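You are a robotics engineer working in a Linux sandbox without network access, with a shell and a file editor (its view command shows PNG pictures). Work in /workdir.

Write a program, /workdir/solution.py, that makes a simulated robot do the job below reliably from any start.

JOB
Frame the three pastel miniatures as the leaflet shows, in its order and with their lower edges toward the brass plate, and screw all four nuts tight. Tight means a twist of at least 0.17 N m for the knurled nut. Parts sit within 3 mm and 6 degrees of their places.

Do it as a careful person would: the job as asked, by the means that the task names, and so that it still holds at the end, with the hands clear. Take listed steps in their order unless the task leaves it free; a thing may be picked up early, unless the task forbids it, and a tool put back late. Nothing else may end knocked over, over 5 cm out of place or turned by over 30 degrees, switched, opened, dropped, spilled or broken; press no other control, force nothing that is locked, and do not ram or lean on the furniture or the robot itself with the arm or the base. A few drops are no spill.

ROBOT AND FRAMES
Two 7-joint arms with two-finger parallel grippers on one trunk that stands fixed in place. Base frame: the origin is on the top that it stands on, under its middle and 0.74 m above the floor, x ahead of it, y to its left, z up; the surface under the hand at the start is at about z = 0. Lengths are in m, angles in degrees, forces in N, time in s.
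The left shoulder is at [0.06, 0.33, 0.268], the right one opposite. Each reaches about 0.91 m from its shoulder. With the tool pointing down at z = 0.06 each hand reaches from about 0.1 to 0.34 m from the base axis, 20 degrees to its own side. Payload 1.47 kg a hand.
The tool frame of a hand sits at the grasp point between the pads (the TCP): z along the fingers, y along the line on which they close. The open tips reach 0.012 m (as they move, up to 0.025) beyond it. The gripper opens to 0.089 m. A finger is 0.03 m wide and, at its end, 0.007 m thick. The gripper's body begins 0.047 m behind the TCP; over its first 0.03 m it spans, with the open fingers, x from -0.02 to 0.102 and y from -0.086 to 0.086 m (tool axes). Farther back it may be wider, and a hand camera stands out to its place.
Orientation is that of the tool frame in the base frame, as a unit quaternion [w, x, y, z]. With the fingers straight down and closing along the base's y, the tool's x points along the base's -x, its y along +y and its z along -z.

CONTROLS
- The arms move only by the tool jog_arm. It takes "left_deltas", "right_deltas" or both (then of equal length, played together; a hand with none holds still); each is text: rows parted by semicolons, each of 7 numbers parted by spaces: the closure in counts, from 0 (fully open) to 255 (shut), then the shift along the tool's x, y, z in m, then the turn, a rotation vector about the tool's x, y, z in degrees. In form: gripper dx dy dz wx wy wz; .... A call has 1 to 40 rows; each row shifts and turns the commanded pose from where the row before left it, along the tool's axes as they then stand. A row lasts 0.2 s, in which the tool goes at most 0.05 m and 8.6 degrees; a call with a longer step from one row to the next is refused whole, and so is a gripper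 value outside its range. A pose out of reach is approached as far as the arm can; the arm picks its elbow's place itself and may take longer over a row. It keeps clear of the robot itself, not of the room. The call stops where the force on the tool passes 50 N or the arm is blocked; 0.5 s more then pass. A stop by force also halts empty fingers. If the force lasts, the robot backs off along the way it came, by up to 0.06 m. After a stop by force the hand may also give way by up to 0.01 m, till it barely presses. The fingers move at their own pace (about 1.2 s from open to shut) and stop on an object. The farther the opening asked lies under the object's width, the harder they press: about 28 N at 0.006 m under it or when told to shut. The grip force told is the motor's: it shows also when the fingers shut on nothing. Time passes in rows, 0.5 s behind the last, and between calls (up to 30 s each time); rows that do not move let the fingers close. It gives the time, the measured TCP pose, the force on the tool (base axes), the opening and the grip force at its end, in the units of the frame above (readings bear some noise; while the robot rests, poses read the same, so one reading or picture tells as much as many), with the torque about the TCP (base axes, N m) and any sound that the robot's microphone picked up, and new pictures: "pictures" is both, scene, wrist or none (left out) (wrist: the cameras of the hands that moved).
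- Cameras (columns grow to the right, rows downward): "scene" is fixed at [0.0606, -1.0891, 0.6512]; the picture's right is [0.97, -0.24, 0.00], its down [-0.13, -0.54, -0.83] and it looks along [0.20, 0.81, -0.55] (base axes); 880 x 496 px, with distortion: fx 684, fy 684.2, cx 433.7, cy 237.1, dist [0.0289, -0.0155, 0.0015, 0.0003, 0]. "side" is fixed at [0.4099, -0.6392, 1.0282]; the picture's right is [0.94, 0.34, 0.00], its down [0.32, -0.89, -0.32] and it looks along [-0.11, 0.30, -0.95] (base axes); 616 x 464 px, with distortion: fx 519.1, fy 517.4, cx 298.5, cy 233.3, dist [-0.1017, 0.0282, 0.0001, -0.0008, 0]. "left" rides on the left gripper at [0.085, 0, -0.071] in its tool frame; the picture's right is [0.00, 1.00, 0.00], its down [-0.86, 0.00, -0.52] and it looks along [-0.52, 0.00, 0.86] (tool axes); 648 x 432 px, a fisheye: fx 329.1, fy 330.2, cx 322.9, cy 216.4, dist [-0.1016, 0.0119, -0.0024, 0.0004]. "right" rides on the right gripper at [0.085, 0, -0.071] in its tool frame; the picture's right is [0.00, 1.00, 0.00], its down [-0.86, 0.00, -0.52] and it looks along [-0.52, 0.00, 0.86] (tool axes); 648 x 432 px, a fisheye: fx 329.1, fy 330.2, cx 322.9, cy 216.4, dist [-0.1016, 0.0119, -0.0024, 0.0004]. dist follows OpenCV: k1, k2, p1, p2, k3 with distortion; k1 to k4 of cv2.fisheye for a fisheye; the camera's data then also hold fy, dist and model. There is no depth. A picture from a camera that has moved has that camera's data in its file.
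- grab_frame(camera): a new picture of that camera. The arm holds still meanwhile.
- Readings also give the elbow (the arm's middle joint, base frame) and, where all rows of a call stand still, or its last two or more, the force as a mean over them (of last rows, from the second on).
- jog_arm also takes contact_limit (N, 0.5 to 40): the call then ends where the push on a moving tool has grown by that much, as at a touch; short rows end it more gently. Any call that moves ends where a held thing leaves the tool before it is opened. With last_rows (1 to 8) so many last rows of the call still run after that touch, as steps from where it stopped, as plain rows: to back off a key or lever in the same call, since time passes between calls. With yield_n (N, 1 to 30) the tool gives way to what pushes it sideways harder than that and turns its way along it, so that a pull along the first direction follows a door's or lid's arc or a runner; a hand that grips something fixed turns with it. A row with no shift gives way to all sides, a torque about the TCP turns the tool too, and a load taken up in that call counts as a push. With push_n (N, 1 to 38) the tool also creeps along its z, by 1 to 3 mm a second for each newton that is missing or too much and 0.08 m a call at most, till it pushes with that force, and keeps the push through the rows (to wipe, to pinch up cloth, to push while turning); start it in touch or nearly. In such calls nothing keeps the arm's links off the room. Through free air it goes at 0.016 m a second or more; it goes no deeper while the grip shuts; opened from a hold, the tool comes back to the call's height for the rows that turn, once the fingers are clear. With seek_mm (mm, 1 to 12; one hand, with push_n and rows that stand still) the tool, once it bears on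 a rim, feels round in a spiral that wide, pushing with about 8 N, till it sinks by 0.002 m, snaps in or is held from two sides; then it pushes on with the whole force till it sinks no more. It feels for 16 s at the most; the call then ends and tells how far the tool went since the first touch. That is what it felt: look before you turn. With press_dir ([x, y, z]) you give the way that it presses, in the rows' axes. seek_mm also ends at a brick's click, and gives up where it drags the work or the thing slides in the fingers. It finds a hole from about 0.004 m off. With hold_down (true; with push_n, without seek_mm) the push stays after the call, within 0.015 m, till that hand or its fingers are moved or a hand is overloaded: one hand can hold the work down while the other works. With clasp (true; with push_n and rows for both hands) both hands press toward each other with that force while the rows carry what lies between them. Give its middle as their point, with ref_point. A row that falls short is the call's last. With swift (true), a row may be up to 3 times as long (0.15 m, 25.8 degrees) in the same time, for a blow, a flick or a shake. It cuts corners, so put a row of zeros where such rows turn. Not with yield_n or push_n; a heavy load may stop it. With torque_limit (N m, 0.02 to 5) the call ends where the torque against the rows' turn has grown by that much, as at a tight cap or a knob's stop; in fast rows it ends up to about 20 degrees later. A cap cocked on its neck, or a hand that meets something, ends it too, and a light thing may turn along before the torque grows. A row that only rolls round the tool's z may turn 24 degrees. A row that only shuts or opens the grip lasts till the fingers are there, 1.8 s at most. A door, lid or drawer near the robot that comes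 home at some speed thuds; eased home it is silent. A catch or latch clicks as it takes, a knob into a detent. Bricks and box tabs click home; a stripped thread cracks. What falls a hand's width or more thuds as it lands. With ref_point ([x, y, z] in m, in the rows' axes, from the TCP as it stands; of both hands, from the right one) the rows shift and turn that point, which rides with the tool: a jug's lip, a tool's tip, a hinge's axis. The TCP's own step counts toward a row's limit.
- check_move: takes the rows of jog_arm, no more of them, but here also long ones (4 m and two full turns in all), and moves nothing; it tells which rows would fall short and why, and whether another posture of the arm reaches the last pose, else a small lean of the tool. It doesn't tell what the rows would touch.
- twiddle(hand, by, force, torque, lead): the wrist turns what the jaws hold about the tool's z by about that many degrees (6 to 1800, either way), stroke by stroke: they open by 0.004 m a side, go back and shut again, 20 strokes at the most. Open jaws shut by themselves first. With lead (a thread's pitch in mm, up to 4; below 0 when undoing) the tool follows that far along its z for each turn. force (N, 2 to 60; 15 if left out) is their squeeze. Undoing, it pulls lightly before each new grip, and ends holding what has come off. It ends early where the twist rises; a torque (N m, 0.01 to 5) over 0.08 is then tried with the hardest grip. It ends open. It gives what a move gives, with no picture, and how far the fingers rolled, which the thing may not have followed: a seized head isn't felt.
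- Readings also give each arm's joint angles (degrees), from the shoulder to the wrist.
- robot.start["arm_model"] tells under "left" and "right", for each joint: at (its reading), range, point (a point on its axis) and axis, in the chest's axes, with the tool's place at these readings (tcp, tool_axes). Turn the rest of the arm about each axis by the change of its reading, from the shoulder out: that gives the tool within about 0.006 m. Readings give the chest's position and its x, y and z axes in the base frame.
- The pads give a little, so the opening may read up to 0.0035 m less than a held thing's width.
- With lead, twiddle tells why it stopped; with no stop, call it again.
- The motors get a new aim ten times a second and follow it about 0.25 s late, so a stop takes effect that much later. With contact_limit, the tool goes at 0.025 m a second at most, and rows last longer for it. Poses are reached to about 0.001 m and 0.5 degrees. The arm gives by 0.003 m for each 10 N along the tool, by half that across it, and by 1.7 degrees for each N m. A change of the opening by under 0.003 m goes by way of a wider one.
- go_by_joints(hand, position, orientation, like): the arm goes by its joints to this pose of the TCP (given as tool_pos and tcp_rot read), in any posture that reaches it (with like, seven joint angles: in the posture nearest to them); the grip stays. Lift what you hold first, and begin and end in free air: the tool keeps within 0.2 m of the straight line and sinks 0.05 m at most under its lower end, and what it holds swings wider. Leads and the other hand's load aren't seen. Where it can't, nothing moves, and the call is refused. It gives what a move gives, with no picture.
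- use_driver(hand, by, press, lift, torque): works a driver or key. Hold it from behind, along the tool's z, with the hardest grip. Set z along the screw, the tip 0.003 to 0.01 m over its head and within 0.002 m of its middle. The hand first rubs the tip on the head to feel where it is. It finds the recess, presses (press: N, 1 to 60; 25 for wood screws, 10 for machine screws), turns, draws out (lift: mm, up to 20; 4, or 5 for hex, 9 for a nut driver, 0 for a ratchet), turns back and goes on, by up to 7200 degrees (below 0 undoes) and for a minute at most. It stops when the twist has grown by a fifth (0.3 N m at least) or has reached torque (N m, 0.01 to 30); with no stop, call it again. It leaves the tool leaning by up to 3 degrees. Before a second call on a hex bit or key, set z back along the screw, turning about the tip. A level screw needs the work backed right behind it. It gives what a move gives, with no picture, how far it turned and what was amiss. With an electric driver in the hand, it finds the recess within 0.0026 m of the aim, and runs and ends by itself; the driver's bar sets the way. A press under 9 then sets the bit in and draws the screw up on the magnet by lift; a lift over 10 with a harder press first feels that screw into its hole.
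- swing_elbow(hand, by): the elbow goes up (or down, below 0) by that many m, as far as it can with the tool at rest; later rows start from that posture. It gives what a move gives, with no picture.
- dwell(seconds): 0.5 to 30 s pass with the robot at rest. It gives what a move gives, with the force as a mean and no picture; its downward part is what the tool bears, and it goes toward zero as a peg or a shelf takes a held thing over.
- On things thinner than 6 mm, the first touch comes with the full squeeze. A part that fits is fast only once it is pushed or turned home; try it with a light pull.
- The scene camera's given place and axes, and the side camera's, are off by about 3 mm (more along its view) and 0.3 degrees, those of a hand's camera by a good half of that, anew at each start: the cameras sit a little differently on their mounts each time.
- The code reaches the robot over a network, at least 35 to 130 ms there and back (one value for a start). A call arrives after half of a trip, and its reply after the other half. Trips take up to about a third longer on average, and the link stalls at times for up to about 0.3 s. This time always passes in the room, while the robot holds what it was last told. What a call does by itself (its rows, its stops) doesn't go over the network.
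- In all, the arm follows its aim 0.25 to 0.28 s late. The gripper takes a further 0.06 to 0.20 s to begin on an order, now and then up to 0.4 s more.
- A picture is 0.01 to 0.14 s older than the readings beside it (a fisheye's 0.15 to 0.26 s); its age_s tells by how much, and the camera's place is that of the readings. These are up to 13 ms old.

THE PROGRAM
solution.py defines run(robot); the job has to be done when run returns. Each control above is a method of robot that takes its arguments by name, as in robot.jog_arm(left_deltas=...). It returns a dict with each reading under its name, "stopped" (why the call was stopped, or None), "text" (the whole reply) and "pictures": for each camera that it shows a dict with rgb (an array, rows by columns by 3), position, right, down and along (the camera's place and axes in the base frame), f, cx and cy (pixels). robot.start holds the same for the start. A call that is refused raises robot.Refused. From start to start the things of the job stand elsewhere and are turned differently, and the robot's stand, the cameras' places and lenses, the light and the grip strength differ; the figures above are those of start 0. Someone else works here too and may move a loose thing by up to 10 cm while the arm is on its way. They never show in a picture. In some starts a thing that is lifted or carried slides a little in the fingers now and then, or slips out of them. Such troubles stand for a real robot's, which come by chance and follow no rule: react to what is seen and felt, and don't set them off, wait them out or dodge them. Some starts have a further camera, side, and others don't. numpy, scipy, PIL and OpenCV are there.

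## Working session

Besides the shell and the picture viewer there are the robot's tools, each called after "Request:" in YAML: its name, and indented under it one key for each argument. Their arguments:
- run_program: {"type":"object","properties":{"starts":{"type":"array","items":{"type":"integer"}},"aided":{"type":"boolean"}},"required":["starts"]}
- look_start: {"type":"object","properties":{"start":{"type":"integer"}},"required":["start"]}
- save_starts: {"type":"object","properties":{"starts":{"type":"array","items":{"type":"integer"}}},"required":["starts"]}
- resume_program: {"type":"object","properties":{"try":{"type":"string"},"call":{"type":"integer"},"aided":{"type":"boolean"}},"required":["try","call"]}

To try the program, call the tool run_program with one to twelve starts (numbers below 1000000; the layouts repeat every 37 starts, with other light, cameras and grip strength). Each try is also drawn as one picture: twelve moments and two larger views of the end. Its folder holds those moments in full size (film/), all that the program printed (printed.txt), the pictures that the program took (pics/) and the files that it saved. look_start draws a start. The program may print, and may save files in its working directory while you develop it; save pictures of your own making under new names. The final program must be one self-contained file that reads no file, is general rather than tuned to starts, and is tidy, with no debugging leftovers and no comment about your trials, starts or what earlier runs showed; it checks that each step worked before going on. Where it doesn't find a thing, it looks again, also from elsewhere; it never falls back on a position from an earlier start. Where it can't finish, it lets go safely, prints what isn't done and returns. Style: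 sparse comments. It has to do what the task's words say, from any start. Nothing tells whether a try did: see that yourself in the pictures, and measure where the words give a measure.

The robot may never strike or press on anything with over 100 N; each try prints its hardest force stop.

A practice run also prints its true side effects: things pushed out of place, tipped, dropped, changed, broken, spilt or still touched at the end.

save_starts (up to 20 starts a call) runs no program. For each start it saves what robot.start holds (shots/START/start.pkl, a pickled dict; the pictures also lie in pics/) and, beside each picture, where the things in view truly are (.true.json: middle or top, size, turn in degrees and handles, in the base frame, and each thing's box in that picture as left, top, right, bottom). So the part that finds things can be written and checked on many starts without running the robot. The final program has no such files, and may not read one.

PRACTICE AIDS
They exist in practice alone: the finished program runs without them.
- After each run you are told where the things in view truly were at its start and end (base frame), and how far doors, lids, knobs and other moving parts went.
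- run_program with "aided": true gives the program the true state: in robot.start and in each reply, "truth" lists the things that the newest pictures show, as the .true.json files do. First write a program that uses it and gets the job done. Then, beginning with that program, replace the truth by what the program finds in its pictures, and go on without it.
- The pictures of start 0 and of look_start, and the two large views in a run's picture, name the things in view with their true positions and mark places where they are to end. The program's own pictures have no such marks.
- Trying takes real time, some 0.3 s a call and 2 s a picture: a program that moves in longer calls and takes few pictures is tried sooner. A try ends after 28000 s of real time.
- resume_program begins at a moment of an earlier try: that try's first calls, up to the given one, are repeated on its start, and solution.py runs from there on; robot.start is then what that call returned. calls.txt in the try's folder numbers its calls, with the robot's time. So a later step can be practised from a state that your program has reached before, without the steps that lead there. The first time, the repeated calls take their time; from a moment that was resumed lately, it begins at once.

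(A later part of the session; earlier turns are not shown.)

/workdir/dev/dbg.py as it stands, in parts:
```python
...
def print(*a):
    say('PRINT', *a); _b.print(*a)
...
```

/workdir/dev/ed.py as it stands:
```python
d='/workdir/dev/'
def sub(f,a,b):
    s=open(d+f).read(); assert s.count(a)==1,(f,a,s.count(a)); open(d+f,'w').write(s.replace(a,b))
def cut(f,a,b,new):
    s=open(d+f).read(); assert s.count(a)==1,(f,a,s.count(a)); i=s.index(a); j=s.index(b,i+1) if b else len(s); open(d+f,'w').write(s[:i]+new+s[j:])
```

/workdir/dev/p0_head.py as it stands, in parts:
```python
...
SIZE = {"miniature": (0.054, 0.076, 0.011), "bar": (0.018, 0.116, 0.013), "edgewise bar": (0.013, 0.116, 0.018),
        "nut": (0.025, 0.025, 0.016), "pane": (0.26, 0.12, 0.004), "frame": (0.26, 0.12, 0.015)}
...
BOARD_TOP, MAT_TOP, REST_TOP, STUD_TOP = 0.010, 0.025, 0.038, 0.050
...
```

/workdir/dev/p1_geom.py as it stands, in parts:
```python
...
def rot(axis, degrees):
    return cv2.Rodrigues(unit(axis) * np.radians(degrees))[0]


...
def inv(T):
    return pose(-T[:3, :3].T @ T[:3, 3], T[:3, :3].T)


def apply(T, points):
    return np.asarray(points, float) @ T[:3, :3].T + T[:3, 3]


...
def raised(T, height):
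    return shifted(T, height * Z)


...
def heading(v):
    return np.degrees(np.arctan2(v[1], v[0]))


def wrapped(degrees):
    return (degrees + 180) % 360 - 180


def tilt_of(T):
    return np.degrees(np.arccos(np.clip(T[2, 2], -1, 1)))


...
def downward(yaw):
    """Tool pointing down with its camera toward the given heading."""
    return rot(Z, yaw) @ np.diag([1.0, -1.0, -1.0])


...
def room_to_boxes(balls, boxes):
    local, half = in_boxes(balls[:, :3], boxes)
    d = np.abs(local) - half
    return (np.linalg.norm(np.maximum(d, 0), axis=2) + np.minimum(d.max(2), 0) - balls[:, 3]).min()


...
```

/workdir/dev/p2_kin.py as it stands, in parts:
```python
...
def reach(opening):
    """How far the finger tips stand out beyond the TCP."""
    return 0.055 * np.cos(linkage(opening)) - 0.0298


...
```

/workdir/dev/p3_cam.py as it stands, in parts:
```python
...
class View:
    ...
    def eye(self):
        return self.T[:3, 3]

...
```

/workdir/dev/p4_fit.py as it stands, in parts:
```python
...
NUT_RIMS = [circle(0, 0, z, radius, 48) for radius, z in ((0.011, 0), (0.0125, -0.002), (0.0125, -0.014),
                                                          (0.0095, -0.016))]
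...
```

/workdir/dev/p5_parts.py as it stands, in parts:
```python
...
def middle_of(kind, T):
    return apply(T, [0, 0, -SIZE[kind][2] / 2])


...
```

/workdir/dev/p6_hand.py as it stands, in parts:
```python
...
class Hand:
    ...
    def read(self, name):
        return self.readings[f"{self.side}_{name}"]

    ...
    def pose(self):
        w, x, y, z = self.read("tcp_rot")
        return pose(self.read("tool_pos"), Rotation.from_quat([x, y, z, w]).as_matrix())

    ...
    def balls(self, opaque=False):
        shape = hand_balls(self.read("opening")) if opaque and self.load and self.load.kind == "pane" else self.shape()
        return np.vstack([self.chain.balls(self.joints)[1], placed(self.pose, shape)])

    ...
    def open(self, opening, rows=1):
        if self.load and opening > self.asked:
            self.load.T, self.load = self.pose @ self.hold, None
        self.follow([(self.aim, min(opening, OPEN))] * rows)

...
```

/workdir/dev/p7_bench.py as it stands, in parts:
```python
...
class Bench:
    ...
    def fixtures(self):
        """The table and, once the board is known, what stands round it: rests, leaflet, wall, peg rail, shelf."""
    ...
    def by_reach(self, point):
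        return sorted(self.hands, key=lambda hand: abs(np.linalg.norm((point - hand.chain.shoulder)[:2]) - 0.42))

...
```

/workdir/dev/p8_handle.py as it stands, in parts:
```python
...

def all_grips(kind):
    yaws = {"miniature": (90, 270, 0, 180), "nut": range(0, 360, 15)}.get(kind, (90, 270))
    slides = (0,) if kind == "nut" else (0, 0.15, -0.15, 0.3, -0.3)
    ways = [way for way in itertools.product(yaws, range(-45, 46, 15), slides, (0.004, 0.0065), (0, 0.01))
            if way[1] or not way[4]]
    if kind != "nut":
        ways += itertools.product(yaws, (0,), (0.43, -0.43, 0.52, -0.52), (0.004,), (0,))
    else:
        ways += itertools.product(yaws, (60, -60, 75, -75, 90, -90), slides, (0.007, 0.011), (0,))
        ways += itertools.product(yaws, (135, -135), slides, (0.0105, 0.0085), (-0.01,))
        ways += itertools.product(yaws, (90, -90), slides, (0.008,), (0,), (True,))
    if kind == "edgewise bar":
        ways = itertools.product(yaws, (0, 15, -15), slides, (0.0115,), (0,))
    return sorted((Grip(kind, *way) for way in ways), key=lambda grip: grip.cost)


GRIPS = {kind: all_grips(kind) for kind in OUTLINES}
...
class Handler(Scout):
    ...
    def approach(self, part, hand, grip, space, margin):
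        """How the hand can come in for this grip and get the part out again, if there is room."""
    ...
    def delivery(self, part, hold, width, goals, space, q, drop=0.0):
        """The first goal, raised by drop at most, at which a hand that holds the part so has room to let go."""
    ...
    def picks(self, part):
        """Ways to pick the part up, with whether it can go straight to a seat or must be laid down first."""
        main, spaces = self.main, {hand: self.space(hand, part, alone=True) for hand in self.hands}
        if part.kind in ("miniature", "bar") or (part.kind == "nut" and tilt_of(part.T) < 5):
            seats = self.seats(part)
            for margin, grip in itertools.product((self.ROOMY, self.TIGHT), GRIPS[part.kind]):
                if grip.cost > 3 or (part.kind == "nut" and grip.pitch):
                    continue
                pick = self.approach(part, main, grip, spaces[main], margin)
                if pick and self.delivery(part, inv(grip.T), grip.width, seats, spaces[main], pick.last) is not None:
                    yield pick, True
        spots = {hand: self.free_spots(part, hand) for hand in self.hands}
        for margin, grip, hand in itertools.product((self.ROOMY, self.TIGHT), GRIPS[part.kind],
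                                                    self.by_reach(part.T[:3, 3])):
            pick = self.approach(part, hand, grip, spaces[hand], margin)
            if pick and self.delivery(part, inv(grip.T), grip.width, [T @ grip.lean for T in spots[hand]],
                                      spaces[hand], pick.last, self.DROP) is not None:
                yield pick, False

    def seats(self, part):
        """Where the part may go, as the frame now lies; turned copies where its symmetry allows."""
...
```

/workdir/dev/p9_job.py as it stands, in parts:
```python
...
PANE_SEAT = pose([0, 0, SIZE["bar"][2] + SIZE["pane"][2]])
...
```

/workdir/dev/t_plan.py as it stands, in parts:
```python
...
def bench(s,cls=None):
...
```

View /workdir/runs/040_start163/film.png

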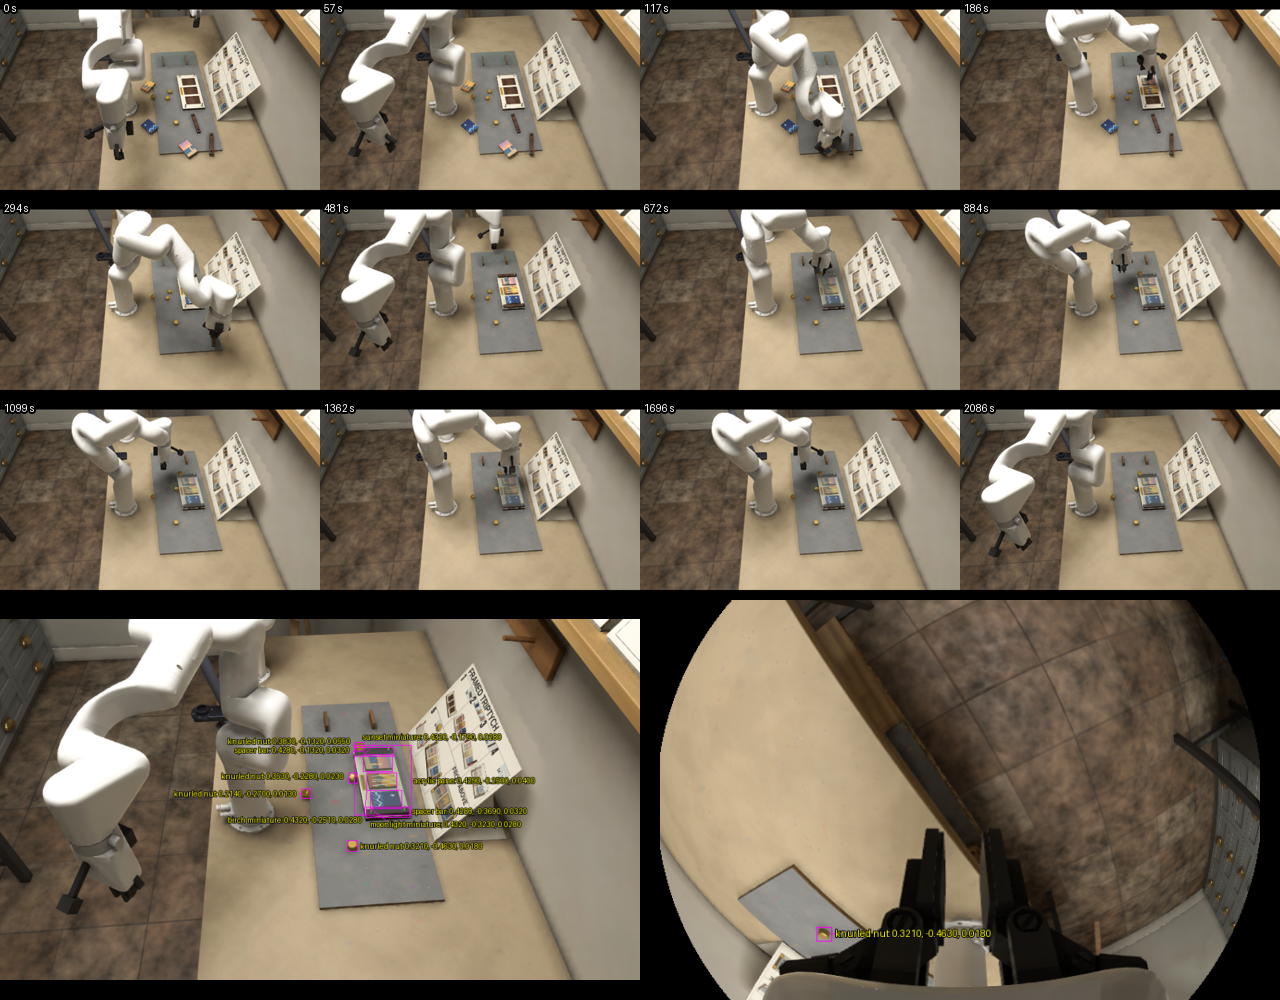

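```bash
cd /workdir/dev; python3 - <<'E'
from ed import *
sub('p8_handle.py','''def all_grips(kind):
''','''class RoughGrip:
    """Takes a nut from above at a given heading, however it lies, only to get it out of a corner."""

    def __init__(self, T, yaw, pitch, aside):
        R, half = downward(yaw) @ rot(Y, pitch), SIZE["nut"][2] / 2 * Z
        rims = apply(T, np.vstack(NUT_RIMS)[:, 0])
        self.width = np.ptp(rims @ R[:, 1])
        tips = middle_of("nut", T) + aside * R[:, 0] + 0.004 * R[:, 2]
        self.T = inv(T) @ pose(tips - reach(self.width) * R[:, 2], R)
        self.lean = raised(pose(-half, T[:3, :3]) @ pose(half), np.ptp(rims[:, 2]) / 2 - half[2])


def all_grips(kind):
''')
sub('p8_handle.py','''        for margin, grip, hand in itertools.product((self.ROOMY, self.TIGHT), GRIPS[part.kind],
                                                    self.by_reach(part.T[:3, 3])):
            pick = self.approach(part, hand, grip, spaces[hand], margin)
            if pick and self.delivery(part, inv(grip.T), grip.width, [T @ grip.lean for T in spots[hand]],
                                      spaces[hand], pick.last, self.DROP) is not None:
                yield pick, False
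''','''        ways = itertools.product((0, 0.004, -0.004, 0.008, -0.008), (0, 20, -20, 35, -35), range(0, 360, 15))
        rough = [RoughGrip(part.T, heading(self.frame[:3, 0]) + yaw, pitch, aside)
                 for aside, pitch, yaw in ways if part.kind == "nut"]
        for grips, margin in itertools.product((GRIPS[part.kind], rough), (self.ROOMY, self.TIGHT)):
            for grip, hand in itertools.product(grips, self.by_reach(part.middle)):
                pick = self.approach(part, hand, grip, spaces[hand], margin)
                if pick and self.delivery(part, inv(grip.T), grip.width, [T @ grip.lean for T in spots[hand]],
                                          spaces[hand], pick.last, self.DROP) is not None:
                    yield pick, False
''')
E
cat > t_jam.py <<'E'
exec(open('/workdir/dev/t_plan.py').read().split("if __name__")[0])
kind,seed,n=sys.argv[1],int(sys.argv[2]),int(sys.argv[3]); rng=np.random.default_rng(seed); tally=collections.Counter()
for it in range(n):
    s=int(rng.choice([0,1,5,7,4,33])); b=bench(s,Framer)
    part=[p for p in b.parts if p.kind==kind.split()[-1]][-1]
    for p in b.parts:
        if p is not part and (p.kind=='miniature' or (p.kind=='bar' and kind!='miniature')): p.T=b.seats(p)[0]; p.seat=inv(b.frame)@p.T
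    if kind=='nut': b.pane.T=b.frame@PANE_SEAT; b.pane.seat=PANE_SEAT
    b.parts=[p for p in b.parts if p is part or p.seat is not None or p.kind=='pane']
    w,l,t=SIZE[kind]; side=rng.choice(4,p=[.35,.15,.25,.25] if kind=='nut' else [.15,.15,.35,.35]); out=[-Y,Y,X,-X][side]; along=np.cross(Z,out)
    if kind=='nut':
        how=rng.choice(['flat','side','side','over']); yaw=rng.uniform(0,360)
        R=rot(Z,yaw)@{'flat':np.eye(3),'side':rot(Y,90),'over':rot(Y,180)}[how]; pts=np.vstack(NUT_RIMS)[:,0]+t/2*Z
    else:
        yaw=heading(along)+90+rng.normal(0,5); how='%.0f'%wrapped(yaw-heading(along)-90); R=rot(Z,yaw); pts=np.array(list(itertools.product((w/2,-w/2),(l/2,-l/2),(t/2,-t/2)))); part.kind=kind
    P=pts@R.T; gapm=rng.choice([0,0.001,0.004]); half=np.array([0.13,0.06,0])
    c=out*(abs(out@half)+gapm-(P@out).min())+along*rng.uniform(-1,1)*abs(along@half)*(1 if kind=='nut' else 0.4); c[2]=BOARD_TOP-MAT_TOP-P[:,2].min()
    part.T=b.frame@pose(c,R)@pose(t/2*Z)
    if room_to_boxes(part.balls(),b.fixtures()[4:5])<0: continue
    t0=time.time(); r=next(b.picks(part),None)
    res='NONE' if r is None else 'direct' if r[1] else type(r[0].grip).__name__
    if r is None and hasattr(b,'shoves'): res='shove' if next(b.shoves(part),None) else 'NONE'
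    tally[res]+=1
    print(s,how,['front','back','right','left'][side],'yaw %.0f gap %.0f'%(yaw,gapm*1000),(1000*c[:2]).round(),res,r and '%.0f'%tilt_of(r[0].grasp@pose(R=rot(X,180))),'%.0fs'%(time.time()-t0),flush=True)
print(tally)
E
timeout 550 python3 t_jam.py nut 1 40 > /tmp/a.txt & timeout 550 python3 t_jam.py bar 2 30 > /tmp/b.txt; wait; cat /tmp/a.txt /tmp/b.txt
```

```text
5 side left yaw 52 gap 4 [-148.   23.] RoughGrip 20 8s
33 side back yaw 147 gap 4 [-13.  78.] RoughGrip 20 9s
0 flat left yaw 194 gap 4 [-146.  -35.] Grip 15 2s
1 flat front yaw 48 gap 1 [-25. -73.] NONE None 14s
33 flat front yaw 270 gap 0 [ -4. -72.] NONE None 12s
1 side left yaw 261 gap 4 [-147.   -5.] RoughGrip 0 9s
33 side front yaw 349 gap 1 [-100.  -74.] RoughGrip 20 9s
7 side right yaw 221 gap 4 [147.  50.] RoughGrip 0 8s
5 flat right yaw 165 gap 1 [143.  17.] Grip 15 4s
0 flat left yaw 94 gap 1 [-143.  -41.] RoughGrip 0 7s
7 side right yaw 271 gap 0 [143.  38.] RoughGrip 0 7s
0 over right yaw 69 gap 4 [146.  36.] RoughGrip 0 8s
5 flat front yaw 308 gap 4 [ 98. -76.] Grip 15 4s
33 side back yaw 3 gap 0 [-38.  73.] NONE None 10s
1 side left yaw 101 gap 1 [-144.  -17.] RoughGrip 0 6s
1 over left yaw 54 gap 4 [-146.    2.] RoughGrip 0 7s
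5 over back yaw 212 gap 4 [-45.  76.] RoughGrip 0 8s
0 over left yaw 319 gap 4 [-146.  -19.] RoughGrip 0 6s
1 flat left yaw 76 gap 4 [-146.   52.] direct 0 0s
4 side left yaw 135 gap 0 [-143.   22.] RoughGrip 0 7s
0 side front yaw 143 gap 1 [-62. -75.] RoughGrip 0 6s
0 side back yaw 228 gap 0 [31. 73.] RoughGrip 0 8s
0 side right yaw 155 gap 4 [146.  16.] RoughGrip 0 7s
33 side left yaw 196 gap 1 [-141.   36.] RoughGrip 0 7s
4 over front yaw 92 gap 0 [-63. -72.] NONE None 10s
0 flat left yaw 46 gap 4 [-146.   15.] Grip 15 1s
0 side right yaw 164 gap 0 [141.  41.] RoughGrip 0 7s
7 side right yaw 161 gap 1 [142. -16.] RoughGrip 0 9s
0 flat front yaw 102 gap 0 [-49. -72.] NONE None 12s
1 flat right yaw 279 gap 4 [146.  35.] Grip 15 4s
4 over right yaw 330 gap 4 [146.   0.] Grip 45 6s
4 flat front yaw 77 gap 1 [-95. -73.] RoughGrip 0 8s
33 side left yaw 106 gap 4 [-148.   -3.] RoughGrip 20 8s
4 flat front yaw 145 gap 4 [-53. -76.] Grip 15 4s
7 over front yaw 264 gap 4 [-28. -76.] Grip 45 8s
1 flat front yaw 140 gap 4 [123. -76.] direct 0 0s
0 side right yaw 188 gap 1 [140. -13.] RoughGrip 0 8s
1 over left yaw 356 gap 0 [-142.  -31.] RoughGrip 0 9s
4 side right yaw 137 gap 1 [144.   0.] RoughGrip 0 8s
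5 flat front yaw 350 gap 1 [-56. -73.] NONE None 11s
Counter({'RoughGrip': 24, 'Grip': 8, 'NONE': 6, 'direct': 2})
33 -2 back yaw 268 gap 0 [42. 71.] NONE None 3s
5 -2 left yaw -2 gap 1 [-142.   21.] Grip 0 1s
7 5 left yaw 5 gap 0 [-144.   17.] Grip 0 1s
4 2 left yaw 2 gap 1 [-142.   -6.] NONE None 3s
33 1 left yaw 1 gap 4 [-144.   15.] NONE None 2s
1 2 right yaw 182 gap 1 [142.  13.] NONE None 2s
33 10 left yaw 10 gap 0 [-149.   -9.] Grip 0 2s
4 4 front yaw 94 gap 0 [ 40. -73.] NONE None 3s
7 1 left yaw 1 gap 4 [-144.    4.] NONE None 2s
7 -6 right yaw 174 gap 1 [146.  -3.] NONE None 3s
5 -4 right yaw 176 gap 4 [147.  -0.] NONE None 4s
0 -1 right yaw 179 gap 4 [144. -14.] NONE None 3s
1 5 front yaw 95 gap 0 [ -5. -74.] NONE None 3s
1 0 left yaw 0 gap 4 [-143.  -23.] Grip 0 1s
4 -1 left yaw -1 gap 1 [-141.   15.] NONE None 2s
33 -1 back yaw 269 gap 0 [50. 70.] NONE None 3s
33 -8 front yaw 82 gap 4 [ -1. -81.] direct 0 1s
7 8 right yaw 188 gap 1 [148.  12.] Grip 0 2s
0 -0 right yaw 180 gap 1 [140.  22.] Grip 0 2s
7 2 left yaw 2 gap 0 [-141.   22.] Grip 0 2s
4 4 left yaw 4 gap 0 [-143.   23.] Grip 0 1s
0 -5 front yaw 85 gap 0 [-41. -74.] NONE None 3s
4 -4 left yaw -4 gap 0 [-143.    9.] NONE None 3s
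1 -4 right yaw 176 gap 0 [143.   1.] NONE None 2s
7 -4 front yaw 86 gap 0 [ -6. -73.] NONE None 3s
4 -1 right yaw 179 gap 0 [140.  20.] Grip 0 3s
5 12 front yaw 102 gap 4 [  7. -85.] direct 0 0s
33 -5 front yaw 85 gap 4 [ -5. -78.] Grip 0 4s
0 -10 left yaw -10 gap 4 [-153.  -14.] direct 0 0s
1 8 left yaw 8 gap 0 [-147.   20.] Grip 0 1s
Counter({'NONE': 16, 'Grip': 11, 'direct': 3})
```

```bash
cd /workdir; ls; ls dev; wc -l dev/p[0-9]_*.py; cat dev/mk.sh
```

```text
__pycache__
dev
dev_bak1
dev_bak2
dev_bak3
dev_bak4
dev_bak5
dev_bak6
pics
runs
shots
solution.py
start0
v
aid.py
ba0.pkl
base0.py
dbg.py
drops.py
e10.py
e11.py
e12.py
e13.py
e14.py
e15.py
e16.py
e6.py
e7.py
e8.py
e9.py
ed.py
fast.py
h.pkl
lg.sh
lib.py
loc.py
mk.sh
mont.py
old
p0_head.py
p1_geom.py
p2_kin.py
p3_cam.py
p4_fit.py
p5_parts.py
p6_hand.py
p7_bench.py
p7_scout.py
p8_handle.py
p9_job.py
rectfn.py
res.py
sum.sh
sv.py
t_ba.py
t_ba2.py
t_chart.py
t_clr.py
t_d2.py
t_d3.py
t_d4.py
t_d5.py
t_dist.py
t_drop.py
t_g.py
t_h.py
t_jam.py
t_kin.py
t_m.py
t_mast.py
t_name.py
t_pane.py
t_plan.py
t_pn.py
t_pp.py
t_pp2.py
t_pp3.py
t_rect.py
t_side.py
t_spot.py
t_u.py
t_u2.py
t_val.py
t_w.py
t_w2.py
t_w3.py
t_z.py
trace.py
truth.pkl
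val.pkl
watch.pkl
    30 dev/p0_head.py
   160 dev/p1_geom.py
   137 dev/p2_kin.py
    68 dev/p3_cam.py
   248 dev/p4_fit.py
   178 dev/p5_parts.py
   229 dev/p6_hand.py
   267 dev/p7_bench.py
   239 dev/p7_scout.py
   424 dev/p8_handle.py
   347 dev/p9_job.py
  2327 total
cd /workdir/dev; cat p[0-9]_*.py dbg.py "$@" > ../solution.py; cd ..; python3 -m py_compile solution.py
```

```bash
cd /workdir; cat dev/p8_handle.py
```

```text
# ---------------------------------------------------------------- picking up and putting down

class Grip:
    """A way to hold a part: the tool's pose in the part's frame and the width between the pads.

    A part that lies the wrong way up is let go with a lean, from which it settles by itself."""

    def __init__(self, kind, yaw, pitch, slide, height, corner, endwise=False):
        w, l, t = SIZE[kind]
        lengthwise = kind == "miniature" and yaw % 180 == 0
        self.width, self.pitch = l if lengthwise else w, pitch
        R = downward(yaw) @ rot(Y, pitch)
        tips = rot(Z, yaw) @ X * slide * (w if lengthwise else l) + (height - t) * Z
        tips += corner * np.sign(R[2, 0]) * R[:, 0] + (0.005 if 60 < abs(pitch) <= 90 else 0) * R[:, 2]
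        self.width = t if endwise else self.width
        self.T = pose(tips - reach(self.width) * R[:, 2], R @ rot(Z, 90 * endwise))
        self.cost = abs(pitch) / 15 + 6 * abs(slide) + 120 * height + 20 * corner + 0.8 * lengthwise + 5 * endwise
        if kind == "edgewise bar":
            self.lean = turned_about([w / 2, 0, -t], Y, 48)
        elif abs(pitch) > 90 or endwise:
            self.lean = raised(turned_about(-t / 2 * Z, R[:, 1], -np.sign(pitch) * 90), (w - t) / 2)
        else:
            self.lean = turned_about(-t / 2 * Z, R[:, 1], -np.sign(pitch) * np.clip(abs(pitch) - 45, 0, 35))


class RoughGrip:
    """Takes a nut from above at a given heading, however it lies, only to get it out of a corner."""

    def __init__(self, T, yaw, pitch, aside):
        R, half = downward(yaw) @ rot(Y, pitch), SIZE["nut"][2] / 2 * Z
        rims = apply(T, np.vstack(NUT_RIMS)[:, 0])
        self.width = np.ptp(rims @ R[:, 1])
        tips = middle_of("nut", T) + aside * R[:, 0] + 0.004 * R[:, 2]
        self.T = inv(T) @ pose(tips - reach(self.width) * R[:, 2], R)
        self.lean = raised(pose(-half, T[:3, :3]) @ pose(half), np.ptp(rims[:, 2]) / 2 - half[2])


def all_grips(kind):
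    yaws = {"miniature": (90, 270, 0, 180), "nut": range(0, 360, 15)}.get(kind, (90, 270))
    slides = (0,) if kind == "nut" else (0, 0.15, -0.15, 0.3, -0.3)
    ways = [way for way in itertools.product(yaws, range(-45, 46, 15), slides, (0.004, 0.0065), (0, 0.01))
            if way[1] or not way[4]]
    if kind != "nut":
        ways += itertools.product(yaws, (0,), (0.43, -0.43, 0.52, -0.52), (0.004,), (0,))
    else:
        ways += itertools.product(yaws, (60, -60, 75, -75, 90, -90), slides, (0.007, 0.011), (0,))
        ways += itertools.product(yaws, (135, -135), slides, (0.0105, 0.0085), (-0.01,))
        ways += itertools.product(yaws, (90, -90), slides, (0.008,), (0,), (True,))
    if kind == "edgewise bar":
        ways = itertools.product(yaws, (0, 15, -15), slides, (0.0115,), (0,))
    return sorted((Grip(kind, *way) for way in ways), key=lambda grip: grip.cost)


GRIPS = {kind: all_grips(kind) for kind in OUTLINES}


def backed(T, distance):
    return T @ pose([0, 0, -distance])


def loaded_shape(kind, width, hold):
    return np.vstack([hand_balls(width), placed(hold, part_balls(kind))])


class Pick:
    """A hand's way in to a grasp and out again, with its joint angles at the end."""

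    def __init__(self, hand, grip, opening, hover, grasp, exits, last):
        self.hand, self.grip, self.opening, self.last = hand, grip, opening, last
        self.hover, self.grasp, self.exits = hover, grasp, exits


class Handler(Scout):
    CARRY, DROP, ROOMY, TIGHT = 0.08, 0.011, 0.003, 0.0012

    def way_out(self, part, grasp, width, space, margin):
        """Sideways shifts after which the gripped part can be lifted, the shortest first."""
        overhangs, shut = self.fixtures() + self.part_boxes(part), hand_balls(width)
        asides = [sign * far * self.board[:3, 0] for far in (0.012, 0.022, 0.035, 0.05, 0.07) for sign in (1, -1)]
        for aside in [0 * X, *asides, grasp[:3, 2] * [-0.07, -0.07, 0]]:
            steps = [(share, 0.005) for share in (0.35, 0.7) if np.linalg.norm(aside) > 0.03]
            steps += [(1, up) for up in (0.009, 0.017, 0.025, 0.035, 0.05)]
            if all(min(space.tool_room(move @ grasp, shut), room_to_boxes(placed(move, part.balls()), overhangs))
                   > margin for move in (pose(share * aside + up * Z) for share, up in steps)):
                yield aside

    def approach(self, part, hand, grip, space, margin):
        """How the hand can come in for this grip and get the part out again, if there is room."""
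        def room(opening):
            shape = hand_balls(opening)
            return min(self.ROOMY, *(space.tool_room(backed(grasp, back), shape) for back in (0, 0.012, 0.025, 0.05)))

        grasp = part.squared @ grip.T
        if space.tool_room(grasp, hand_balls(grip.width)) < margin:
            return None
        if any(distance < 0.006 and angle < 20 for distance, angle in (gap(grasp, T) for T in self.failed)):
            return None
        opening = max(np.minimum(grip.width + np.array([0.022, 0.013, 0.008]), OPEN), key=room)
        if room(opening) < margin:
            return None
        for aside in self.way_out(part, grasp, grip.width, space, min(margin, self.TIGHT)):
            out, hover = shifted(grasp, aside + 0.005 * Z), shifted(backed(grasp, 0.05), aside + 0.03 * Z)
            top = raised(out, self.CARRY + SIZE[part.kind][2] - part.T[2, 3])
            q = space.posture([hover, grasp, top], hand_balls(opening))
            if q is not None and (margin < self.ROOMY or space.ease(q, [grasp, top]) > 0.008):
                exits = [raised(grasp, 0.005), out, top] if aside.any() else [top]
                return Pick(hand, grip, opening, hover, grasp, exits, space.follow(q, [grasp, top])[-1])
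            if space.tool_room(hover, hand_balls(opening)) > 0.012:
                break
        return None

    def delivery(self, part, hold, width, goals, space, q, drop=0.0):
        """The first goal, raised by drop at most, at which a hand that holds the part so has room to let go."""
        laden = loaded_shape(part.kind, width, hold)
        shape = loaded_shape(part.kind, width + 0.005, hold) if drop else hand_balls(width + 0.005)
        for goal in goals:
            for height in np.arange(0, drop + 1e-4, 0.0015):
                T = raised(goal, height) @ inv(hold)
                if space.tool_room(T, shape) > 0.0005:
                    if space.carry(q, space.chain.forward(q)[0], [self.above(part, goal) @ inv(hold), T], laden):
                        return raised(goal, height)
                    break
        return None

    def above(self, part, goal):
        return raised(goal, self.CARRY + SIZE[part.kind][2] - goal[2, 3])

    def free_spots(self, part, hand):
        """Flat, open places within easy reach of this hand and of the one that works at the frame."""
        w, l, t = SIZE[part.kind]
        radius = np.hypot(w, l) / 2
        boxes = self.fixtures()[2:] + self.frame_boxes() + self.part_boxes(part)
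        points = sheet(self.board @ pose([0.1, -0.16, 0]), 0.42, 0.22, 0.02).reshape(-1, 3)
        off = self.off_board(points).max(1)
        points[:, 2] = np.where(off < 0, BOARD_TOP, 0) + t
        spans = [np.linalg.norm((points - h.chain.shoulder)[:, :2], axis=1) for h in (self.main, hand)]
        good = (np.abs(off) > radius + 0.006) & (spans[0] > 0.27) & (spans[0] < 0.66) & (spans[1] > 0.25)
        spots = []
        for point, span in zip(points[good], np.abs(np.array(spans) - 0.44).max(0)[good]):
            ball = np.array([[*point, radius]])
            room = min(room_to_boxes(ball, boxes), room_to_balls(ball, MAST) - 0.06,
                       room_to_balls(ball, self.kept_free) - 0.01)
            if room > 0.008:
                spots.append((span - 4 * min(room, 0.035), point))
        return [pose(point, rot(Z, yaw)) for _, point in sorted(spots, key=lambda s: s[0])[:40:4]
                for yaw in range(0, 360, 45)]

    def picks(self, part):
        """Ways to pick the part up, with whether it can go straight to a seat or must be laid down first."""
        main, spaces = self.main, {hand: self.space(hand, part, alone=True) for hand in self.hands}
        if part.kind in ("miniature", "bar") or (part.kind == "nut" and tilt_of(part.T) < 5):
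            seats = self.seats(part)
            for margin, grip in itertools.product((self.ROOMY, self.TIGHT), GRIPS[part.kind]):
                if grip.cost > 3 or (part.kind == "nut" and grip.pitch):
                    continue
                pick = self.approach(part, main, grip, spaces[main], margin)
                if pick and self.delivery(part, inv(grip.T), grip.width, seats, spaces[main], pick.last) is not None:
                    yield pick, True
        spots = {hand: self.free_spots(part, hand) for hand in self.hands}
        ways = itertools.product((0, 0.004, -0.004, 0.008, -0.008), (0, 20, -20, 35, -35), range(0, 360, 15))
        rough = [RoughGrip(part.T, heading(self.frame[:3, 0]) + yaw, pitch, aside)
                 for aside, pitch, yaw in ways if part.kind == "nut"]
        for grips, margin in itertools.product((GRIPS[part.kind], rough), (self.ROOMY, self.TIGHT)):
            for grip, hand in itertools.product(grips, self.by_reach(part.middle)):
                pick = self.approach(part, hand, grip, spaces[hand], margin)
                if pick and self.delivery(part, inv(grip.T), grip.width, [T @ grip.lean for T in spots[hand]],
                                          spaces[hand], pick.last, self.DROP) is not None:
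                    yield pick, False

    def seats(self, part):
        """Where the part may go, as the frame now lies; turned copies where its symmetry allows."""
        t = SIZE[part.kind][2]
        if part.kind == "miniature":
            places = [pose([WINDOW_X[ORDER.index(part.name)], WINDOW_Y, t - WINDOW_DEPTH])]
        elif part.kind == "bar":
            places = [pose([x, 0, t], rot(Z, yaw)) for x in (STUDS[0, 0], STUDS[1, 0]) for yaw in (0, 180)]
        else:
            places = [pose([*stud, t + STUD_TOP - MAT_TOP], rot(Z, yaw)) for stud in STUDS for yaw in range(0, 360, 45)]
        taken = [p.seat[:2, 3] for p in self.seated() if p.kind == part.kind]
        return [self.frame @ T for T in places if all(np.linalg.norm(T[:2, 3] - at) > 0.02 for at in taken)]

    def reach_for(self, part):
        """Brings a hand over the part; tells how it will take it, and whether it can then go straight to a seat."""
        for _ in range(2):
            for pick, direct in itertools.islice(self.picks(part), 12):
                self.park(self.other(pick.hand))
                pick.hand.open(pick.opening)
                if self.go(pick.hand, pick.hover, pick.grasp, pick.exits[-1]):
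                    return pick, direct
            self.look_again(part)
        raise Trouble(f"no hand could get at the {part.name}")

    def look_again(self, part):
        views = self.look_round(part.middle)
        if part not in self.parts:
            raise Trouble(f"the {part.name} is not where it was seen")
        return views

    def sidestep(self, hand):
        space, shape = self.space(hand), hand.shape()
        for side in (0.05, -0.05, 0.025, -0.025):
            T = raised(hand.aim @ pose([0, side, 0]), 0.01)
            q = hand.chain.solve(T, hand.joints)
            if q is not None and space.arm_room(q, shape, 0.012) > 0:
                return hand.move(T, step=0.04)

    def take(self, part):
        """Picks the part up; gives the hand, and whether it can go straight to a seat."""
        earlier = self.look_again(part) if part.kind == "nut" and tilt_of(part.T) > 5 else []
        pick, direct = self.reach_for(part)
        hand, grip, planned = pick.hand, pick.grip, part.T
        views = [self.look(hand)]
        self.sidestep(hand)
        views.append(self.look(hand))
        self.locate(part, views, earlier)
        self.notice(views, part.middle, 0.13, but=part)
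        pick, expected = self.approach(part, hand, grip, self.space(hand, part), 0.0), part.T
        if not pick or gap(planned, expected)[1] > 25:
            self.failed.append(part.squared @ grip.T)
            raise Trouble(f"the {part.name} needs another grip")
        hand.open(pick.opening)
        hand.move(pick.hover, backed(pick.grasp, 0.05), backed(pick.grasp, 0.028), step=0.03)
        views.append(self.look(hand))
        self.locate(part, views[-1:], views[:-1] + earlier)
        if np.linalg.norm(part.middle - middle_of(part.kind, expected)) > 0.003 or gap(expected, part.T)[1] > 10:
            raise Trouble(f"the {part.name} is not where it was seen")
        if part.kind == "miniature":
            part.face = max((grain(view, part.T) for view in views), key=lambda face: np.abs(face).sum())
        grasp = part.squared @ grip.T
        self.failed.append(grasp)
        hand.move(backed(grasp, 0.026))
        if hand.feel(grasp, 4) > 0.002:
            raise Trouble(f"the fingers met something on their way to the {part.name}")
        hand.open(grip.width - 0.01, rows=3)
        as_planned = abs(hand.read("opening") - grip.width + 0.001) < 0.003
        rolled_over = part.name == "bar" and tilt_of(part.T) > 15 and 0.011 < hand.read("opening") < 0.021
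        if not (hand.holds and (as_planned or rolled_over)):
            raise Trouble(f"the fingers did not close on the {part.name}")
        self.failed.pop()
        missed = apply(inv(grasp), hand.aim[:3, 3]) * [1, 0, 1]
        hand.load, hand.hold, hand.grip, part.T = part, shifted(inv(grip.T), -missed), grip, None
        hand.move(raised(hand.aim, 0.004), *pick.exits, step=0.012)
        return hand, direct and as_planned

    @staticmethod
    def gauge(hand, view):
        """Measures how the part lies between the pads, where it may have slid and turned."""
        part, hold = hand.load, hand.hold
        if part.kind == "miniature":
            motions = np.array([[0, 0, 0.004, 0, 0, 0], [0, 0, 0, *0.1 * hold[1, :3]]])
            T, support = match_face(view, view.tool @ hold, part.face, motions)
        else:
            pivot = pose(middle_of(part.kind, hold))
            outline, start = outline_at(inv(pivot) @ hold, OUTLINES[part.kind]), view.tool @ pivot
            doubt = [0.004, 0.0005, 0.002, 0.5, 5, 0.5]
            T, support = fit([view], start, outline, other_colour, doubt, (4, 3))
            slides = itertools.product((0, 0.006, -0.006, 0.012, -0.012), (0, 0.005), (0, 0.2, -0.2))
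            for x, z, pitch in sorted(slides, key=lambda slide: np.abs(slide) @ [1, 1, 0.03]):
                if support < 0.8:
                    slid = fit([view], start @ twist([x, 0, z, 0, pitch, 0]), outline, other_colour, doubt, (12, 6, 3))
                    T, support = slid if slid[1] > support + 0.04 else (T, support)
            T = T @ inv(pivot) @ hold
        if support < 0.6:
            raise Trouble(f"the {part.name} cannot be made out in the fingers")
        hand.hold = inv(view.tool) @ T

    @staticmethod
    def let_go(hand, by):
        hand.open(hand.read("opening") + by, rows=2)
        hand.move(backed(hand.aim, 0.02), raised(backed(hand.aim, 0.03), 0.055), step=0.02)

    def lay_down(self, hand):
        part, grip = hand.load, hand.grip
        spots = [T @ grip.lean for T in self.free_spots(part, hand)]
        goal = self.delivery(part, hand.hold, grip.width, spots, self.space(hand), hand.joints, self.DROP)
        if goal is None:
            raise Trouble(f"there is no place to lay the {part.name} down")
        self.carry(hand, self.above(part, goal) @ inv(hand.hold), goal @ inv(hand.hold))
        view = self.look(hand)
        with contextlib.suppress(Trouble):
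            self.gauge(hand, view)
        T = goal @ inv(hand.hold)
        hand.move(raised(T, 0.012), step=0.025)
        hand.feel(raised(T, -0.002), 3)
        self.let_go(hand, 0.006 if part.kind == "edgewise bar" else 0.012)

    def line_up(self, hand, entry):
        """Brings the held part to just above where it enters its seat; gives the seat in the frame's axes."""
        part = hand.load
        goal = self.delivery(part, hand.hold, hand.grip.width, self.seats(part), self.space(hand), hand.joints)
        if goal is None:
            raise Trouble(f"the {part.name} cannot reach its seat")
        seat = inv(self.frame) @ goal
        self.carry(hand, self.above(part, goal) @ inv(hand.hold), goal @ inv(hand.hold))
        for height in (0.012, 0.004):
            view = self.look(hand)
            self.gauge(hand, view)
            self.check_frame([view])
            hand.move(raised(self.frame @ seat, entry + height) @ inv(hand.hold), step=0.015)
        return seat

    def insert(self, hand):
        part = hand.load
        entry = WINDOW_DEPTH if part.kind == "miniature" else STUD_TOP - MAT_TOP
        for _ in range(3):
            seat = self.line_up(hand, entry)
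            goal = self.frame @ seat @ inv(hand.hold)
            hand.feel(raised(goal, -0.003), 6)
            hand.press(6, 18 if hand.pose[2, 3] - goal[2, 3] > 0.006 else 6)
            if hand.pose[2, 3] - goal[2, 3] < 0.0018:
                break
            hand.move(self.above(part, self.frame @ seat) @ inv(hand.hold), step=0.01)
        else:
            raise Trouble(f"the {part.name} does not go into its seat")
        hand.move(raised(hand.aim, 0.0005))
        self.let_go(hand, 0.007 if part.kind == "miniature" else 0.005)
        part.seat, part.T = seat, self.frame @ seat
        self.check_seats(hand)

    def sits(self, part, view):
        if part.kind == "miniature":
            T, support = match_face(view, part.T, part.face, np.array([[0, 0, 0, 0, 0, 0.05]]))
        else:
            hiders = self.part_boxes(part) + self.frame_boxes()
            T, support = fit([view], part.T, OUTLINES["bar"], other_colour, [0.002, 0.002, 0, 0, 0, 2], (5, 3), hiders)
        rim = rectangle(0, 0, *np.array(SIZE[part.kind][:2]) / 2)[:, 0]
        return support > 0.6 and np.abs(apply(inv(part.T) @ T, rim) - rim).max() < 0.0025

    def check_seats(self, hand):
        """Looks the frame over; a part that shows in its seat in none of the pictures counts as loose again."""
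        doubted = self.seated()
        for distance in (0.2, 0.17, 0.19, 0.15):
            target = np.mean([p.middle for p in doubted], 0) if distance == 0.2 else doubted[0].middle
            view = self.look_at(hand, target, distance)
            if view:
                self.check_frame([view])
                doubted = [part for part in doubted if not self.sits(part, view)]
                if not doubted:
                    return
        for part in doubted:
            part.seat = None
        raise Trouble(f"the {doubted[0].name} does not lie in its seat")

    def screw_on(self, hand):
        nut = hand.load
        for _ in range(3):
            seat = self.line_up(hand, 0)
            goal, free = self.frame @ seat @ inv(hand.hold), hand.strain()
            hand.feel(raised(goal, -0.006), 5)
            hand.press(5, 6)
            if hand.pose[2, 3] < goal[2, 3] - 0.001:
                break
            # A nut that the thread has caught holds the hand back.
            hand.move(raised(hand.aim, 0.004))
            if hand.strain()[2] < free[2] - 0.9:
                hand.move(raised(hand.aim, -0.004))
                break
            hand.move(self.above(nut, self.frame @ seat) @ inv(hand.hold), step=0.01)
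        else:
            raise Trouble("the nut does not go onto its stud")
        middle = middle_of("nut", hand.pose @ hand.hold)
        hand.open(SIZE["nut"][0] + 0.009, rows=3)
        hand.rest()
        self.start_nut(nut, seat)
        top = nut.T[2, 3] + THREAD_TURNS * THREAD_PITCH
        hand.move(self.over_nut(middle, top, heading(hand.aim[:3, 0])), step=0.003)
        self.tighten(hand, nut, THREAD_TURNS)

    def start_nut(self, nut, stud):
        nut.seat = pose([*stud[:2, 3], SIZE["bar"][2] + SIZE["pane"][2] + SIZE["nut"][2]])
        nut.T = self.frame @ nut.seat

    @staticmethod
    def over_nut(middle, top, yaw):
        return pose([*middle[:2], top - SIZE["nut"][2] + 0.004 + reach(SIZE["nut"][0])], downward(yaw))

    def tighten(self, hand, nut, turns):
        """Turns the nut under the hand till the twist rises, then feels whether it is down on the pane."""
        rolled, stopped = 0, ""
        while not stopped and rolled < 360 * (turns + 2):
            reply = hand.call("twiddle", hand=hand.side, by=float(np.clip(360 * turns - rolled + 120, 240, 900)),
                              force=15, torque=TWIST, lead=1000 * THREAD_PITCH)
            rolled, stopped = rolled + max(reply["fingers rolled"], 30), reply["stopped"] or ""
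            hand.aim, hand.asked = hand.pose, hand.read("opening")
        hand.move(raised(hand.aim, 0.04), step=0.015)
        height = self.touch(hand, nut.seat[:3, 3], 3)
        nut.tight = "rose to the torque" in stopped and abs(height) < 0.002
        if not nut.tight:
            raise Trouble(f"the nut is {1000 * height:.0f} mm high after {rolled / 360:.1f} turns ({stopped})")

    def retighten(self, nut):
        """Goes on with a nut that was started on its stud, if it is still there."""
        hand = self.main
        self.park(self.other(hand))
        self.check_frame(list(filter(None, [self.look_at(hand, self.frame[:3, 3], 0.2)])))
        height = self.touch(hand, nut.seat[:3, 3], 3)
        if height < -0.003:
            self.parts.remove(nut)
            raise Trouble("the nut is not on its stud")
        hand.open(SIZE["nut"][0] + 0.012)
        for turn in (0, 90, -90, 180):
            T = self.over_nut(nut.middle, nut.T[2, 3] + height, heading(hand.aim[:3, 0]) + turn)
            if self.go(hand, raised(T, 0.04), T):
                hand.move(raised(T, 0.018))
                if not hand.feel(T, 4):
                    return self.tighten(hand, nut, height / THREAD_PITCH)
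                break
        raise Trouble("the fingers do not get round the nut")

    def touch(self, hand, point, force):
        """How far above this point on the frame the shut fingers first meet something."""
        point = apply(self.frame, point)
        hand.open(0.002)
        for turn in (0, 90, -90, 180):
            T = pose(point + reach(0.002) * Z, downward(heading(hand.aim[:3, 0]) + turn))
            if self.go(hand, raised(T, 0.04), T):
                hand.move(raised(T, 0.018))
                hand.feel(raised(T, -0.004), force)
                height = hand.pose[2, 3] - T[2, 3]
                hand.move(raised(T, 0.05), step=0.015)
                return height
        raise Trouble("the hand cannot get over the frame")
```

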